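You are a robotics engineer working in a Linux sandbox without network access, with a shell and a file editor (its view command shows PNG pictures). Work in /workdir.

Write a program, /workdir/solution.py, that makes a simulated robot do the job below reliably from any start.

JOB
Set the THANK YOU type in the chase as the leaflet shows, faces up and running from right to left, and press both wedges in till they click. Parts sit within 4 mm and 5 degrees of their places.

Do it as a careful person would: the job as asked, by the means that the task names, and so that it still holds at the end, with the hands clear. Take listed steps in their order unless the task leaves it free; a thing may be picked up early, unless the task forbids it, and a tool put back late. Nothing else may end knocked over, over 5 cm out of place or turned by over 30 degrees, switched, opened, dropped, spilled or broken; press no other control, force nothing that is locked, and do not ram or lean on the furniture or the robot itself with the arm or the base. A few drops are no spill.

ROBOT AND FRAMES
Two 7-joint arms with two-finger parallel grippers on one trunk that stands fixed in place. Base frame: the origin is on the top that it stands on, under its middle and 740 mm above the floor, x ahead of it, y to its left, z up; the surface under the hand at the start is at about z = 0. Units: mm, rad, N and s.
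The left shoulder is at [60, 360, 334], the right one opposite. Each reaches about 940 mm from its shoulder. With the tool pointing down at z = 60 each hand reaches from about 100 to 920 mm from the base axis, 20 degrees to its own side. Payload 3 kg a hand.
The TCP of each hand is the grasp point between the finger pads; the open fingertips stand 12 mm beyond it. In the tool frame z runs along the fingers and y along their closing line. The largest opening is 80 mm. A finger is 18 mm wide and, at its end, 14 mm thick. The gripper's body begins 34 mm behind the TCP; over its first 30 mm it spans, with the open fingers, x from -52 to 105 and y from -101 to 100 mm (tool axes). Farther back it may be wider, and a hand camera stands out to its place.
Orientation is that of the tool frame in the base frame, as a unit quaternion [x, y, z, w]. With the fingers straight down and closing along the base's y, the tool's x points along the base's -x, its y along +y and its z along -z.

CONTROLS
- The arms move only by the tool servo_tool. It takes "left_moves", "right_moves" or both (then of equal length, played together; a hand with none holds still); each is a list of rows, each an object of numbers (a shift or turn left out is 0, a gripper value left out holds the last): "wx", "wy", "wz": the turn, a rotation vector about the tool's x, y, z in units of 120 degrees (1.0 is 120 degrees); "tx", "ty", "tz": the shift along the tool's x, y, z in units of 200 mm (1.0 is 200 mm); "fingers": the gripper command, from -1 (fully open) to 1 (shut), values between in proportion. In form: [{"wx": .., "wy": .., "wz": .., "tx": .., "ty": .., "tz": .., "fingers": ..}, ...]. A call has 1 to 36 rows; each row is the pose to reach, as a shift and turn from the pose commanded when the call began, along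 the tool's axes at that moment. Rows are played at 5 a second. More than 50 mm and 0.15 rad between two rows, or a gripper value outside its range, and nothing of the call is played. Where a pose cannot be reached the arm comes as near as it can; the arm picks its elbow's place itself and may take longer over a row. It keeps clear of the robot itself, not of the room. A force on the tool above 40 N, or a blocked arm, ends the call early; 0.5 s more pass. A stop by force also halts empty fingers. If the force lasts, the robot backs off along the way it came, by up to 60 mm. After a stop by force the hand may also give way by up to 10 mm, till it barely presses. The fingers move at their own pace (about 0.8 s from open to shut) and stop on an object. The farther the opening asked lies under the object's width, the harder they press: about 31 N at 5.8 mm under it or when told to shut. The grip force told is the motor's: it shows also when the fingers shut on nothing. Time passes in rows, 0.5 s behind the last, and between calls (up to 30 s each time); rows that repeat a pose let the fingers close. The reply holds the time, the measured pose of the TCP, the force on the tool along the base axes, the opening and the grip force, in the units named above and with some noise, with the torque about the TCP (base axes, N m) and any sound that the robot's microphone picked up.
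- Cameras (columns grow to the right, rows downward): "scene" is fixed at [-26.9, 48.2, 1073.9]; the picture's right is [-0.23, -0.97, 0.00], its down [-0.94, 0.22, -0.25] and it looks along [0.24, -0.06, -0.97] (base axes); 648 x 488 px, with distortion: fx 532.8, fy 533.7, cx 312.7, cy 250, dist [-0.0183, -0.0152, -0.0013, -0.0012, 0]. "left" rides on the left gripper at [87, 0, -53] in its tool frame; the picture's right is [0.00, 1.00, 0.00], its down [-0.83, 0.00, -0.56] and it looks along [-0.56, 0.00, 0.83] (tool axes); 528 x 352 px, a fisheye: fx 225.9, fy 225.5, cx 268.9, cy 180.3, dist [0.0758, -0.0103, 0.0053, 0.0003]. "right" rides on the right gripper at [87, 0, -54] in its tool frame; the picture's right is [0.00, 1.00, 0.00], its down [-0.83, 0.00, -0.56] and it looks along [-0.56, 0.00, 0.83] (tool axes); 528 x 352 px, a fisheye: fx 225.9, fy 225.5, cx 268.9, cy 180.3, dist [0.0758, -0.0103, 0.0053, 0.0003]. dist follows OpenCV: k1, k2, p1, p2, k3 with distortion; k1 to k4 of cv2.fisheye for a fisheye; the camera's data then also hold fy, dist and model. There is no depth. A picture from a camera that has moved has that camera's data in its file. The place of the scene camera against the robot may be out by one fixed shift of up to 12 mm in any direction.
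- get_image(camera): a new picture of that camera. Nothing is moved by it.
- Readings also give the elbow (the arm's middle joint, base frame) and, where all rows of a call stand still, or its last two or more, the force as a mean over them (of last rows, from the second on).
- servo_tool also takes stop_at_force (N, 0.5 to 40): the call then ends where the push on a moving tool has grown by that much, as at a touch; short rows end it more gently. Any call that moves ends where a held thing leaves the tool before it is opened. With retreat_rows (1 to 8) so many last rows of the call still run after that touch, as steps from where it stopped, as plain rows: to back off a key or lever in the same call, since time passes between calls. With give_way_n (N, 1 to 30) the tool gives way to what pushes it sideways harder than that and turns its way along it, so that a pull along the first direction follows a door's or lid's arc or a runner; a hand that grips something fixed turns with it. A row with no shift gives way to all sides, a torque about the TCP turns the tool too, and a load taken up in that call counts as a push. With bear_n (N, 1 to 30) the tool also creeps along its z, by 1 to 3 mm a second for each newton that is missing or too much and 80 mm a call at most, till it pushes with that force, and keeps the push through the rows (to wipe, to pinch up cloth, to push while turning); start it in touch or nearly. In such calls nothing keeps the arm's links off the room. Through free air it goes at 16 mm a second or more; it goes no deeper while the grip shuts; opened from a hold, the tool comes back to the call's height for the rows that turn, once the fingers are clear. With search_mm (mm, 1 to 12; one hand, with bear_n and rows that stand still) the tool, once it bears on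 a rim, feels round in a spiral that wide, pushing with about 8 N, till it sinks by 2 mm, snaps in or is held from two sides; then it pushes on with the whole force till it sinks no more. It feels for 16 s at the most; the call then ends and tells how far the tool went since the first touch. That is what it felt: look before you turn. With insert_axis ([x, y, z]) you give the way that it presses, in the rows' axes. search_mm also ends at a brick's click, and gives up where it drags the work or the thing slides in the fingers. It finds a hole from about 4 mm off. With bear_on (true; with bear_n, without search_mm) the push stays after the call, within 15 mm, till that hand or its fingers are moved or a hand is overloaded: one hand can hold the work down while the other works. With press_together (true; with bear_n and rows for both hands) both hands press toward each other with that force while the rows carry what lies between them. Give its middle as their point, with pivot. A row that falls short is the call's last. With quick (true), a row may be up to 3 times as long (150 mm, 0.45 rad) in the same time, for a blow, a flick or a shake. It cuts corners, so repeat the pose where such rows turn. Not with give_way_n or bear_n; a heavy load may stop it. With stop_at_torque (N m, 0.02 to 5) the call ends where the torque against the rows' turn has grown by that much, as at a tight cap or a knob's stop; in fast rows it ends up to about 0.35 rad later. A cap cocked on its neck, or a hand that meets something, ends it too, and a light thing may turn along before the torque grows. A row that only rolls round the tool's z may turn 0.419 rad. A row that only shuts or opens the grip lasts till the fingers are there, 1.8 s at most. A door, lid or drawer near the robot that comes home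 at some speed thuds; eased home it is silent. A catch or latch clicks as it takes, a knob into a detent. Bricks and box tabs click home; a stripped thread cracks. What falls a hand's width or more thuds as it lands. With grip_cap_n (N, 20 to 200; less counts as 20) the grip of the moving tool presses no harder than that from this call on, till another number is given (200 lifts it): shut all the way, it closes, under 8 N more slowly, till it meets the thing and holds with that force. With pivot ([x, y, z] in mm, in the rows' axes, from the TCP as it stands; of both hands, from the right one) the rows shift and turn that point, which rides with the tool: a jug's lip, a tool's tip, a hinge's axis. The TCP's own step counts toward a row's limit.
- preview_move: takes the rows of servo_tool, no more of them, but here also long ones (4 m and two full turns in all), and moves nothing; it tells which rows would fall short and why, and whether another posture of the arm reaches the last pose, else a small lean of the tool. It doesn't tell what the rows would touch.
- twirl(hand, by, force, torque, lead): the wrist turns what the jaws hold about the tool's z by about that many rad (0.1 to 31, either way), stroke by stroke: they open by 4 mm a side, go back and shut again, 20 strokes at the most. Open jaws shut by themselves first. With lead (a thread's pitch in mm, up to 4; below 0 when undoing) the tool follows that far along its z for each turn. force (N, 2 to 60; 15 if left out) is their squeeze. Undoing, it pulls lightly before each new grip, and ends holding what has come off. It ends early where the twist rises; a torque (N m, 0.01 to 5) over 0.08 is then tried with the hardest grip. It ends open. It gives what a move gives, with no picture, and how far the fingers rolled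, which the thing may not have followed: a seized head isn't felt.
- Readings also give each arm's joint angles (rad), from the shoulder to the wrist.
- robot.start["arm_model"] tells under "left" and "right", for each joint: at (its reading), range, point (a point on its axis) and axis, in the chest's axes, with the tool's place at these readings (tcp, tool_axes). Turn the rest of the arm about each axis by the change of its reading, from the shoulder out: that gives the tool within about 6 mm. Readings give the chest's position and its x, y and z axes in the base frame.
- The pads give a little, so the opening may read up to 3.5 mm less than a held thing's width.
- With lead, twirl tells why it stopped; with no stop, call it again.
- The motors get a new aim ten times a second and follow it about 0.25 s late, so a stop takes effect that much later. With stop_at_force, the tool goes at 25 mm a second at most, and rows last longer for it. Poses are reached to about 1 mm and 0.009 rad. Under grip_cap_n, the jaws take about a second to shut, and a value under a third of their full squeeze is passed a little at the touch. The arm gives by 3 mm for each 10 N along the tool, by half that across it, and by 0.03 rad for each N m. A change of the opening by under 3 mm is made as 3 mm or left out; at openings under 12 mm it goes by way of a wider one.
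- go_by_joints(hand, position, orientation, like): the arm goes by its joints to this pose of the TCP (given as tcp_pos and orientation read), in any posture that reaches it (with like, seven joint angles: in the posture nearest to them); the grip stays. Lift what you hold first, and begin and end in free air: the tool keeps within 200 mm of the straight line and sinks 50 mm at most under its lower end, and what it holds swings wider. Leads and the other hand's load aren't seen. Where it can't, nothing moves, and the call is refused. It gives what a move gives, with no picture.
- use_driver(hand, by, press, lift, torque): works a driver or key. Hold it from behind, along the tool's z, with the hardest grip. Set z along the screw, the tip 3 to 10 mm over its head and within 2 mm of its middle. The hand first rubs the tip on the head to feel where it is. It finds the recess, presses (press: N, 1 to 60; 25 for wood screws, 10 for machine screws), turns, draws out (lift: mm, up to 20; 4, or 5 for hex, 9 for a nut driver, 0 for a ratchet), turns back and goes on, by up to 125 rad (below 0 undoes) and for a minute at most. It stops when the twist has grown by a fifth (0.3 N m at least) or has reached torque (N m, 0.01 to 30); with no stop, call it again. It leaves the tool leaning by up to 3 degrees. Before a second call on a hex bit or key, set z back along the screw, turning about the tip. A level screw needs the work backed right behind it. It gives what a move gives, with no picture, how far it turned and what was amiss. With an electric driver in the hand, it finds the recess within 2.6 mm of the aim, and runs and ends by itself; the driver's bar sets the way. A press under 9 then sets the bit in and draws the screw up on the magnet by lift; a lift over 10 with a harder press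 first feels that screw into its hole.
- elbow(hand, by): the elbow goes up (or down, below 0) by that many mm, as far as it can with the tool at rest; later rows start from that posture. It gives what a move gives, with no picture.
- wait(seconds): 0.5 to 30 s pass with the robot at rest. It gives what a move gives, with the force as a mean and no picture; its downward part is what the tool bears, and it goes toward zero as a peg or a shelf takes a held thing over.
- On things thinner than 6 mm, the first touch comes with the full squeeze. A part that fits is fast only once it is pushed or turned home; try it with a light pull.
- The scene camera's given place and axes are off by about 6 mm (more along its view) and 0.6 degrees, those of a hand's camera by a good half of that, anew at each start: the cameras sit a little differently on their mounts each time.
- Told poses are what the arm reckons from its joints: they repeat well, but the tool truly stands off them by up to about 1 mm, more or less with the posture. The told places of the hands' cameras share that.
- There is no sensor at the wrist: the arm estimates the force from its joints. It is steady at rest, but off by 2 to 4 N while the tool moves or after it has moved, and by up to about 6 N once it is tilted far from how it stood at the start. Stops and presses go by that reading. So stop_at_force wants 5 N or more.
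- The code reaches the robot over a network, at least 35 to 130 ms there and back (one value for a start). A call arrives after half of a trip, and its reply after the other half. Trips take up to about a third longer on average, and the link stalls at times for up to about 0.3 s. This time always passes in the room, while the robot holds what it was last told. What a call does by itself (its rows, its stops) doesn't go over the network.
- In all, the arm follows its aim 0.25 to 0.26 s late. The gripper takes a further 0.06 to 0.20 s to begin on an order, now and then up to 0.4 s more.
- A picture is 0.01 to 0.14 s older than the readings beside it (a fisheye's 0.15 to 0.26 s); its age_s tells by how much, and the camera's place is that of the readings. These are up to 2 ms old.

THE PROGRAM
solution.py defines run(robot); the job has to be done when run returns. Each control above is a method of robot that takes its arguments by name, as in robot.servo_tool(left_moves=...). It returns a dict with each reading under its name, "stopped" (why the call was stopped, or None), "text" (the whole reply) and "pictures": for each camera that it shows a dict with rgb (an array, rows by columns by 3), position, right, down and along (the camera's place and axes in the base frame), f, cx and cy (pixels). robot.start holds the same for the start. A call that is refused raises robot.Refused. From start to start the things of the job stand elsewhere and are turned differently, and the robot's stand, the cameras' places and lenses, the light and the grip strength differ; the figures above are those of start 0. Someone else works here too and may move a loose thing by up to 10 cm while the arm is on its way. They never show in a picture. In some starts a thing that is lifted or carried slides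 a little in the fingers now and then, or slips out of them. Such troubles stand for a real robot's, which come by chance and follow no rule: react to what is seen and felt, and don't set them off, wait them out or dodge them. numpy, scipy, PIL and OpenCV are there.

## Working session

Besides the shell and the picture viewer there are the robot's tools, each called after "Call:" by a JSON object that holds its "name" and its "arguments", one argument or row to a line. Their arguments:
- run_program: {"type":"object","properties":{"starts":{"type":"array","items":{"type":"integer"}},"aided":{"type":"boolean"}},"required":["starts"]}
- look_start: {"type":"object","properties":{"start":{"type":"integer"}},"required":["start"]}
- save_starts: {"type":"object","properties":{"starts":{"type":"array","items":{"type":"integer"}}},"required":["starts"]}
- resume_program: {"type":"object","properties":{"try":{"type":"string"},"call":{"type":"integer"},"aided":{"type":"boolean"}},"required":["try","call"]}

Start 0 reads:
time: 0.0
left_tcp_pos: [533.1, 308.3, 330.6]
left_orientation: [0.0, 1.0, -0.001, -0.001]
left_wrist_force: [0.0, 0.0, 0.0]
left_torque: [0.0, 0.0, 0.0]
left_gripper_width: 80.0
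left_grasp_force: 0.0
left_joint angles: [0.051, -0.209, 0.056, 2.309, 0.014, 1.044, 0.096]
left_elbow: [75.1, 355.1, 660.1]
right_tcp_pos: [565.2, -167.5, 260.6]
right_orientation: [-0.001, 1.0, 0.0, 0.001]
right_wrist_force: [0.0, 0.0, 0.0]
right_torque: [0.0, 0.0, 0.0]
right_gripper_width: 80.0
right_grasp_force: 0.2
right_joint angles: [0.272, 0.061, 0.093, 2.189, -0.009, 0.892, 0.368]
right_elbow: [156.0, -325.1, 643.8]
chest position: [0.1, 0.1, 333.9]
chest axes: [[1.0, 0.0, 0.0], [0.0, 1.0, 0.0], [0.0, 0.0, 1.0]]
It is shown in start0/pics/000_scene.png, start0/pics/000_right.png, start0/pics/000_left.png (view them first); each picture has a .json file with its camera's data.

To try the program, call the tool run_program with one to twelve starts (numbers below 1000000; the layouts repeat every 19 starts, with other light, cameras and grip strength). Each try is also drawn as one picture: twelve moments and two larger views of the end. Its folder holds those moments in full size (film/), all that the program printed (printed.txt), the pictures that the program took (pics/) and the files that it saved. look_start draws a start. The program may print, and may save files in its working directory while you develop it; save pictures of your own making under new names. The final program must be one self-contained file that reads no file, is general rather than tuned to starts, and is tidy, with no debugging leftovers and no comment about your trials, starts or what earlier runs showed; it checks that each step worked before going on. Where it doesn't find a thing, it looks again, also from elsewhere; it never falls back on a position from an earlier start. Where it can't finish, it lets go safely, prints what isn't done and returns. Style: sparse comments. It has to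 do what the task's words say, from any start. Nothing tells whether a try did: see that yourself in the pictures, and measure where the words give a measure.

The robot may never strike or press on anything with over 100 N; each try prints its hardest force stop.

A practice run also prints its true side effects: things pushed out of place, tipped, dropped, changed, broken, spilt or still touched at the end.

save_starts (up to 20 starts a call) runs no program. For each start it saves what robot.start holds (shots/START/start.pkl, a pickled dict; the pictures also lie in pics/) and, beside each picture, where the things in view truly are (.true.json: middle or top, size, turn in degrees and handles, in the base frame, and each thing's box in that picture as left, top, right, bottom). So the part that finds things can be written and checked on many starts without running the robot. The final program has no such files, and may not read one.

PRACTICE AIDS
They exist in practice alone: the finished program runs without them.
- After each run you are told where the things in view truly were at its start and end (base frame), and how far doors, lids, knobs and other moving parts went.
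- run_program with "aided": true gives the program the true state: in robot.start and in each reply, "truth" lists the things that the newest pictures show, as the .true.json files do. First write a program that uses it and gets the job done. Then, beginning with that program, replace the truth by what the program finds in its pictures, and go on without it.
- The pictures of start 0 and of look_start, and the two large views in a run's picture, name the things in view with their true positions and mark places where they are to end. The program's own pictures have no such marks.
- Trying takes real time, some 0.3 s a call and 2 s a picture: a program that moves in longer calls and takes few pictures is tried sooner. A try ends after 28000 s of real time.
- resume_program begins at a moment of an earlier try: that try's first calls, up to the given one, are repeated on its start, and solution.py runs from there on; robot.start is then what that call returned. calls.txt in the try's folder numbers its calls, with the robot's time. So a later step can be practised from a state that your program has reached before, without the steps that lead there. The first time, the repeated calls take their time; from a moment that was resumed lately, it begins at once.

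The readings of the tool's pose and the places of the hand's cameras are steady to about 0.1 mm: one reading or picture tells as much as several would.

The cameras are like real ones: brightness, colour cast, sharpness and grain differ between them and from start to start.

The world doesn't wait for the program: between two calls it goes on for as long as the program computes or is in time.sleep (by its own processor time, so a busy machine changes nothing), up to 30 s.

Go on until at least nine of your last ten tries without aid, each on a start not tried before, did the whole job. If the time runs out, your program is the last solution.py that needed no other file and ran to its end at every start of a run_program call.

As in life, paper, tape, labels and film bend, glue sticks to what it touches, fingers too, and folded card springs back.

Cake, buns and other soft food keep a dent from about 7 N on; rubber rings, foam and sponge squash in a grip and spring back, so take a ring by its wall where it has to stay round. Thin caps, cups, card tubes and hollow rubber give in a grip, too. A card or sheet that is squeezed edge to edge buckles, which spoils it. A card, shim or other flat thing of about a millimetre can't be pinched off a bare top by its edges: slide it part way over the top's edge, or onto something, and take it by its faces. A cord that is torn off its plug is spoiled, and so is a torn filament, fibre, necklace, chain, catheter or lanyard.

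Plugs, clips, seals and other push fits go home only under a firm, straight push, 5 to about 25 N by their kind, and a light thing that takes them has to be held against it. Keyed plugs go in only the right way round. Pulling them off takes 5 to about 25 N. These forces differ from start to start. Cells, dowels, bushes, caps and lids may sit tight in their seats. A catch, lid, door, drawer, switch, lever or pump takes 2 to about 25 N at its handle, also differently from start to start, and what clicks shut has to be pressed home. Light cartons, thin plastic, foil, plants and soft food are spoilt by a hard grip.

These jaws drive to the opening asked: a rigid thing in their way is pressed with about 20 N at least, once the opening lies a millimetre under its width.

```bash
cd /workdir; ls -laR . | head -50; cat start0/pics/*.json; nproc; free -g
```

```text
.:
total 16
drwxr-xr-x  4 agent agent 4096 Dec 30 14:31 .
drwxr-xr-x 22 root  root  4096 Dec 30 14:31 ..
drwxr-xr-x  2 agent agent 4096 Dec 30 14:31 pics
drwxr-xr-x  3 agent agent 4096 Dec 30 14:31 start0

./pics:
total 8
drwxr-xr-x 2 agent agent 4096 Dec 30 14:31 .
drwxr-xr-x 4 agent agent 4096 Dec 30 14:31 ..

./start0:
total 12
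drwxr-xr-x 3 agent agent 4096 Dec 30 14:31 .
drwxr-xr-x 4 agent agent 4096 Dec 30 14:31 ..
drwxr-xr-x 2 agent agent 4096 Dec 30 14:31 pics

./start0/pics:
total 1036
drwxr-xr-x 2 agent agent   4096 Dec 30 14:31 .
drwxr-xr-x 3 agent agent   4096 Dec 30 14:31 ..
-rw-r--r-- 1 agent agent    269 Jan  1  1970 000_left.json
-rw-r--r-- 1 agent agent 281762 Jan  1  1970 000_left.png
-rw-r--r-- 1 agent agent    268 Jan  1  1970 000_right.json
-rw-r--r-- 1 agent agent 284131 Jan  1  1970 000_right.png
-rw-r--r-- 1 agent agent    275 Jan  1  1970 000_scene.json
-rw-r--r-- 1 agent agent 467885 Jan  1  1970 000_scene.png
{"position": [446.8, 308.8, 384.1], "right": [0.0009, 1.0, -0.001], "down": [0.8271, -0.0002, 0.5622], "along": [0.5622, -0.0015, -0.8271], "f": 225.9, "cx": 268.9, "cy": 180.3, "fy": 225.5, "dist": [0.0758, -0.0103, 0.0053, 0.0003], "model": "fisheye", "age_s": 0.197}{"position": [478.2, -167.1, 314.1], "right": [-0.0007, 1.0, -0.0002], "down": [0.826, 0.0006, 0.5637], "along": [0.5637, 0.0002, -0.826], "f": 225.9, "cx": 268.9, "cy": 180.3, "fy": 225.5, "dist": [0.0758, -0.0103, 0.0053, 0.0003], "model": "fisheye", "age_s": 0.203}{"position": [-26.9, 48.2, 1073.9], "right": [-0.226, -0.9741, 0.0], "down": [-0.9428, 0.2187, -0.2515], "along": [0.245, -0.0568, -0.9679], "f": 532.8, "cx": 312.7, "cy": 250.0, "fy": 533.7, "dist": [-0.0183, -0.0152, -0.0013, -0.0012, 0], "model": "radial", "age_s": 0.032}2
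               total        used        free      shared  buff/cache   available
Mem:               3           0           3           0           0           3
Swap:              0           0           0
```

View /workdir/start0/pics/000_scene.png

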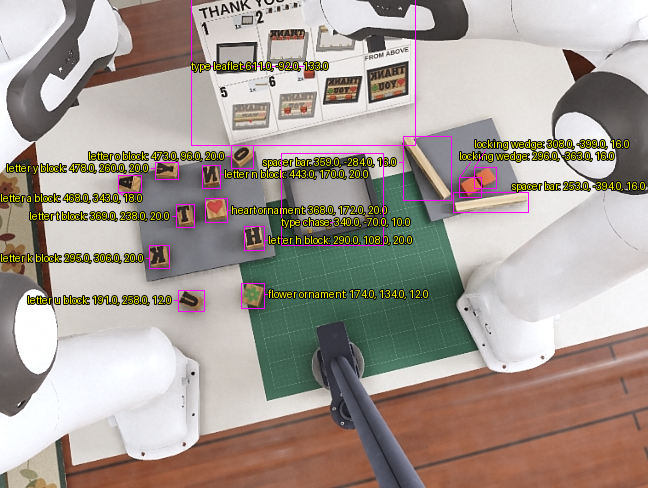

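View /workdir/start0/pics/000_right.png

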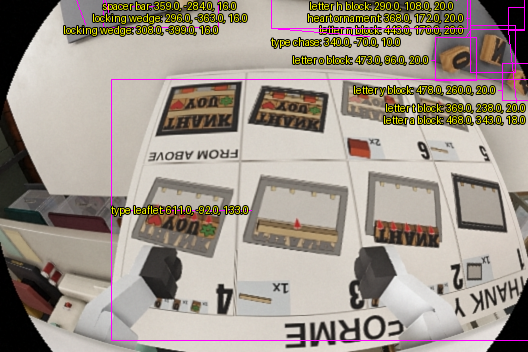

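View /workdir/start0/pics/000_left.png

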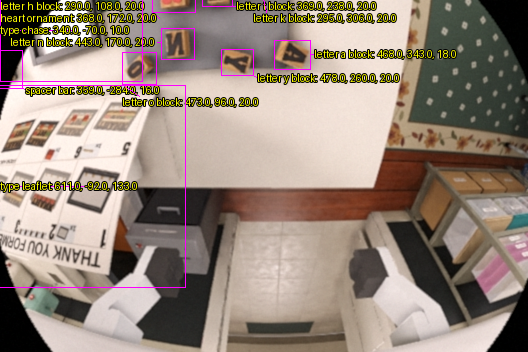

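Call:
{"name": "save_starts", "arguments": {
  "starts": [0,1,2,3,4,5,6,7,8,9,10,11,12,13,14,15,16,17,18]
}}

```text
shots/0: start.pkl, pics/000_scene.true.json, pics/000_right.true.json, pics/000_left.true.json
shots/1: start.pkl, pics/000_scene.true.json, pics/000_right.true.json, pics/000_left.true.json
shots/2: start.pkl, pics/000_scene.true.json, pics/000_right.true.json, pics/000_left.true.json
shots/3: start.pkl, pics/000_scene.true.json, pics/000_right.true.json, pics/000_left.true.json
shots/4: start.pkl, pics/000_scene.true.json, pics/000_right.true.json, pics/000_left.true.json
shots/5: start.pkl, pics/000_scene.true.json, pics/000_right.true.json, pics/000_left.true.json
shots/6: start.pkl, pics/000_scene.true.json, pics/000_right.true.json, pics/000_left.true.json
shots/7: start.pkl, pics/000_scene.true.json, pics/000_right.true.json, pics/000_left.true.json
shots/8: start.pkl, pics/000_scene.true.json, pics/000_right.true.json, pics/000_left.true.json
shots/9: start.pkl, pics/000_scene.true.json, pics/000_right.true.json, pics/000_left.true.json
shots/10: start.pkl, pics/000_scene.true.json, pics/000_right.true.json, pics/000_left.true.json
shots/11: start.pkl, pics/000_scene.true.json, pics/000_right.true.json, pics/000_left.true.json
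shots/12: start.pkl, pics/000_scene.true.json, pics/000_right.true.json, pics/000_left.true.json
shots/13: start.pkl, pics/000_scene.true.json, pics/000_right.true.json, pics/000_left.true.json
shots/14: start.pkl, pics/000_scene.true.json, pics/000_right.true.json, pics/000_left.true.json
shots/15: start.pkl, pics/000_scene.true.json, pics/000_right.true.json, pics/000_left.true.json
shots/16: start.pkl, pics/000_scene.true.json, pics/000_right.true.json, pics/000_left.true.json
shots/17: start.pkl, pics/000_scene.true.json, pics/000_right.true.json, pics/000_left.true.json
shots/18: start.pkl, pics/000_scene.true.json, pics/000_right.true.json, pics/000_left.true.json
```

Call:
{"name": "look_start", "arguments": {
  "start": 1
}}

```text
time: 0.0
left_tcp_pos: [461.7, 351.6, 303.8]
left_orientation: [0.0, 1.0, 0.001, 0.001]
left_wrist_force: [0.0, 0.0, 0.0]
left_torque: [0.0, 0.0, 0.0]
left_gripper_width: 79.9
left_grasp_force: 0.0
left_joint angles: [-0.005, -0.414, 0.026, 2.576, 0.01, 0.977, 0.012]
left_elbow: [9.0, 357.1, 657.1]
right_tcp_pos: [538.7, -55.4, 241.3]
right_orientation: [0.0, 1.0, 0.0, 0.0]
right_wrist_force: [0.0, 0.0, 0.0]
right_torque: [0.0, 0.0, 0.0]
right_gripper_width: 79.9
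right_grasp_force: 0.1
right_joint angles: [0.499, 0.162, 0.07, 2.108, -0.014, 0.871, 0.576]
right_elbow: [173.1, -291.8, 632.9]
chest position: [-0.0, 0.1, 334.0]
chest axes: [[1.0, 0.0, 0.0], [0.0, 1.0, 0.0], [0.0, 0.0, 1.0]]
pictures: runs/002_start1/pics/000_scene.png, runs/002_start1/pics/000_right.png, runs/002_start1/pics/000_left.png
```

```bash
cd /workdir; ls shots/0 shots/0/pics; python3 -c "
import json
for t in json.load(open('shots/0/pics/000_scene.true.json')) : print(t)
"; cat shots/0/pics/000_scene.true.json; python3 -c "
import pickle
s=pickle.load(open('shots/0/start.pkl','rb'))
for k,v in s.items():
    if k!='pictures': print(k,v)
print({k:{a:(b if a!='rgb' else b.shape) for a,b in v.items()} for k,v in s['pictures'].items()})
"; python3 -V; pip list 2>/dev/null
```

```text
shots/0:
pics
start.pkl

shots/0/pics:
000_left.json
000_left.png
000_left.true.json
000_right.json
000_right.png
000_right.true.json
000_scene.json
000_scene.png
000_scene.true.json
time_s
things
{"time_s": 0.0, "things": [{"name": "letter t block", "centre": [369.0, 238.0, 20.0], "size": [28.0, 40.0, 23.0], "yaw": -92.0, "tilt": 0, "foot_top_z": [8.0, 31.0], "box": [176, 204, 194, 227]}, {"name": "letter h block", "centre": [290.0, 108.0, 20.0], "size": [34.0, 40.0, 23.0], "yaw": -92.0, "tilt": 0, "foot_top_z": [8.0, 31.0], "box": [244, 226, 264, 250]}, {"name": "letter a block", "centre": [468.0, 343.0, 18.0], "size": [31.0, 40.0, 23.0], "yaw": -20.0, "tilt": 17, "foot_top_z": [0.0, 36.0], "box": [118, 175, 141, 192]}, {"name": "letter n block", "centre": [443.0, 170.0, 20.0], "size": [30.0, 40.0, 23.0], "yaw": -92.0, "tilt": 0, "foot_top_z": [8.0, 31.0], "box": [202, 165, 220, 188]}, {"name": "letter k block", "centre": [295.0, 306.0, 20.0], "size": [32.0, 40.0, 23.0], "yaw":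 -92.0, "tilt": 0, "foot_top_z": [8.0, 31.0], "box": [149, 245, 169, 268]}, {"name": "spacer bar", "centre": [359.0, -284.0, 16.0], "size": [155.0, 18.0, 15.0], "yaw": 18.0, "tilt": 0, "foot_top_z": [8.0, 23.0], "box": [403, 136, 451, 200]}, {"name": "heart ornament", "centre": [368.0, 172.0, 20.0], "size": [38.0, 40.0, 23.0], "yaw": -92.0, "tilt": 0, "foot_top_z": [8.0, 31.0], "box": [205, 198, 227, 222]}, {"name": "letter y block", "centre": [478.0, 260.0, 20.0], "size": [29.0, 40.0, 23.0], "yaw": -17.0, "tilt": 0, "foot_top_z": [8.0, 31.0], "box": [155, 162, 178, 179]}, {"name": "letter o block", "centre": [473.0, 96.0, 20.0], "size": [26.0, 40.0, 23.0], "yaw": 30.0, "tilt": 0, "foot_top_z": [8.0, 31.0], "box": [231, 145, 253, 168]}, {"name": "letter u block", "centre": [191.0, 258.0, 12.0], "size": [27.0, 40.0, 23.0], "yaw": -37.0, "tilt": 0, "foot_top_z": [0.0, 23.0], "box": [178, 290, 204, 311]}, {"name": "flower ornament", "centre": [174.0, 134.0, 12.0], "size": [35.0, 40.0, 23.0], "yaw": 60.0, "tilt": 0, "foot_top_z": [0.0, 23.0], "box": [241, 283, 264, 308]}, {"name": "spacer bar", "centre": [253.0, -394.0, 16.0], "size": [155.0, 18.0, 15.0], "yaw": -94.0, "tilt": 0, "foot_top_z": [8.0, 23.0], "box": [453, 192, 528, 212]}, {"name": "locking wedge", "centre": [296.0, -363.0, 16.0], "size": [30.0, 16.0, 34.0], "yaw": 15.0, "tilt": 90, "foot_top_z": [8.0, 24.0], "box": [459, 177, 481, 197]}, {"name": "locking wedge", "centre": [308.0, -399.0, 16.0], "size": [30.0, 16.0, 34.0], "yaw": -163.0, "tilt": 90, "foot_top_z": [8.0, 24.0], "box": [474, 167, 496, 188]}, {"name": "type leaflet", "centre": [611.0, -92.0, 133.0], "size": [420.0, 193.0, 265.0], "yaw": -89.0, "tilt": 0, "foot_top_z": [0.0, 265.0], "box": [191, -9, 415, 145]}, {"name": "type chase", "centre": [340.0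, -70.0, 10.0], "size": [185.0, 162.0, 19.0], "yaw": -90.0, "tilt": 0, "foot_top_z": [0.0, 19.0], "box": [281, 153, 383, 245]}]}stopped None
text time: 0.0
left_tcp_pos: [533.1, 308.3, 330.6]
left_orientation: [0.0, 1.0, -0.001, -0.001]
left_wrist_force: [0.0, 0.0, 0.0]
left_torque: [0.0, 0.0, 0.0]
left_gripper_width: 80.0
left_grasp_force: 0.0
left_joint angles: [0.051, -0.209, 0.056, 2.309, 0.014, 1.044, 0.096]
left_elbow: [75.1, 355.1, 660.1]
right_tcp_pos: [565.2, -167.5, 260.6]
right_orientation: [-0.001, 1.0, 0.0, 0.001]
right_wrist_force: [0.0, 0.0, 0.0]
right_torque: [0.0, 0.0, 0.0]
right_gripper_width: 80.0
right_grasp_force: 0.2
right_joint angles: [0.272, 0.061, 0.093, 2.189, -0.009, 0.892, 0.368]
right_elbow: [156.0, -325.1, 643.8]
chest position: [0.1, 0.1, 333.9]
chest axes: [[1.0, 0.0, 0.0], [0.0, 1.0, 0.0], [0.0, 0.0, 1.0]]
time 0.0
left_tcp_pos [533.1, 308.3, 330.6]
left_orientation [0.0, 1.0, -0.001, -0.001]
left_wrist_force [0.0, 0.0, 0.0]
left_torque [0.0, 0.0, 0.0]
left_gripper_width 80.0
left_grasp_force 0.0
left_joint angles [0.051, -0.209, 0.056, 2.309, 0.014, 1.044, 0.096]
left_elbow [75.1, 355.1, 660.1]
right_tcp_pos [565.2, -167.5, 260.6]
right_orientation [-0.001, 1.0, 0.0, 0.001]
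right_wrist_force [0.0, 0.0, 0.0]
right_torque [0.0, 0.0, 0.0]
right_gripper_width 80.0
right_grasp_force 0.2
right_joint angles [0.272, 0.061, 0.093, 2.189, -0.009, 0.892, 0.368]
right_elbow [156.0, -325.1, 643.8]
chest position [0.1, 0.1, 333.9]
chest axes [[1.0, 0.0, 0.0], [0.0, 1.0, 0.0], [0.0, 0.0, 1.0]]
arm_model {'left': {'at': [0.04992, -0.20961, 0.05585, 2.30907, 0.01484, 1.04283, 0.09669], 'range': [[-2.86234, 2.86234], [-1.72788, 1.72788], [-2.86234, 2.86234], [0.10472, 3.03687], [-2.86234, 2.86234], [-0.57596, 3.12414], [-3.64774, 2.07694]], 'point': [[60.0, 360.0, 0.0], [60.0, 360.0, 0.0], [-5.7, 363.3, 309.1], [74.6, 354.7, 326.3], [445.8, 317.2, 203.7], [445.8, 317.2, 203.7], [533.3, 308.5, 96.6]], 'axis': [[0.0, 0.0, -1.0], [0.0498, 0.9988, 0.0], [0.2078, -0.0104, -0.9781], [0.1043, 0.9945, 0.0116], [-0.8592, 0.0842, 0.5047], [0.0969, 0.9953, -0.0012], [0.0012, 0.001, 1.0]], 'slides': [False, False, False, False, False, False, False], 'tcp': [533.2, 308.4, -3.4], 'tool_axes': [[-1.0, 0.0003, 0.0012], [0.0003, 1.0, -0.001], [-0.0012, -0.001, -1.0]]}, 'right': {'at': [0.2721, 0.06178, 0.0932, 2.18794, -0.0082, 0.89151, 0.36896], 'range': [[-2.86234, 2.86234], [-1.72788, 1.72788], [-2.86234, 2.86234], [0.10472, 3.03687], [-2.86234, 2.86234], [-0.57596, 3.12414], [-3.64774, 2.07694]], 'point': [[60.0, -360.0, 0.0], [60.0, -360.0, 0.0], [78.8, -354.8, 315.4], [155.7, -325.3, 310.4], [482.9, -199.2, 133.5], [482.9, -199.2, 133.5], [565.0, -167.4, 26.6]], 'axis': [[0.0, 0.0, 1.0], [-0.2688, 0.9632, 0.0], [0.0594, 0.0166, 0.9981], [-0.357, 0.9341, 0.0057], [0.7258, 0.2813, -0.6277], [-0.3618, 0.9322, -0.0007], [0.0009, -0.0004, -1.0]], 'slides': [False, False, False, False, False, False, False], 'tcp': [565.1, -167.4, -73.4], 'tool_axes': [[-1.0, -0.0014, -0.0009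], [-0.0014, 1.0, -0.0004], [0.0009, -0.0004, -1.0]]}}
{'scene': {'position': array([ -26.9,   48.2, 1073.9]), 'right': array([-0.226 , -0.9741,  0.    ]), 'down': array([-0.9428,  0.2187, -0.2515]), 'along': array([ 0.245 , -0.0568, -0.9679]), 'f': 532.8, 'cx': 312.7, 'cy': 250.0, 'fy': 533.7, 'dist': array([-0.0183, -0.0152, -0.0013, -0.0012,  0.    ]), 'model': 'radial', 'age_s': 0.032, 'rgb': (488, 648, 3)}, 'right': {'position': array([ 478.2, -167.1,  314.1]), 'right': array([-7.e-04,  1.e+00, -2.e-04]), 'down': array([8.260e-01, 6.000e-04, 5.637e-01]), 'along': array([ 5.637e-01,  2.000e-04, -8.260e-01]), 'f': 225.9, 'cx': 268.9, 'cy': 180.3, 'fy': 225.5, 'dist': array([ 0.0758, -0.0103,  0.0053,  0.0003]), 'model': 'fisheye', 'age_s': 0.203, 'rgb': (352, 528, 3)}, 'left': {'position': array([446.8, 308.8, 384.1]), 'right': array([ 9.e-04,  1.e+00, -1.e-03]), 'down': array([ 8.271e-01, -2.000e-04,  5.622e-01]), 'along': array([ 0.5622, -0.0015, -0.8271]), 'f': 225.9, 'cx': 268.9, 'cy': 180.3, 'fy': 225.5, 'dist': array([ 0.0758, -0.0103,  0.0053,  0.0003]), 'model': 'fisheye', 'age_s': 0.197, 'rgb': (352, 528, 3)}}
Python 3.13.15
```

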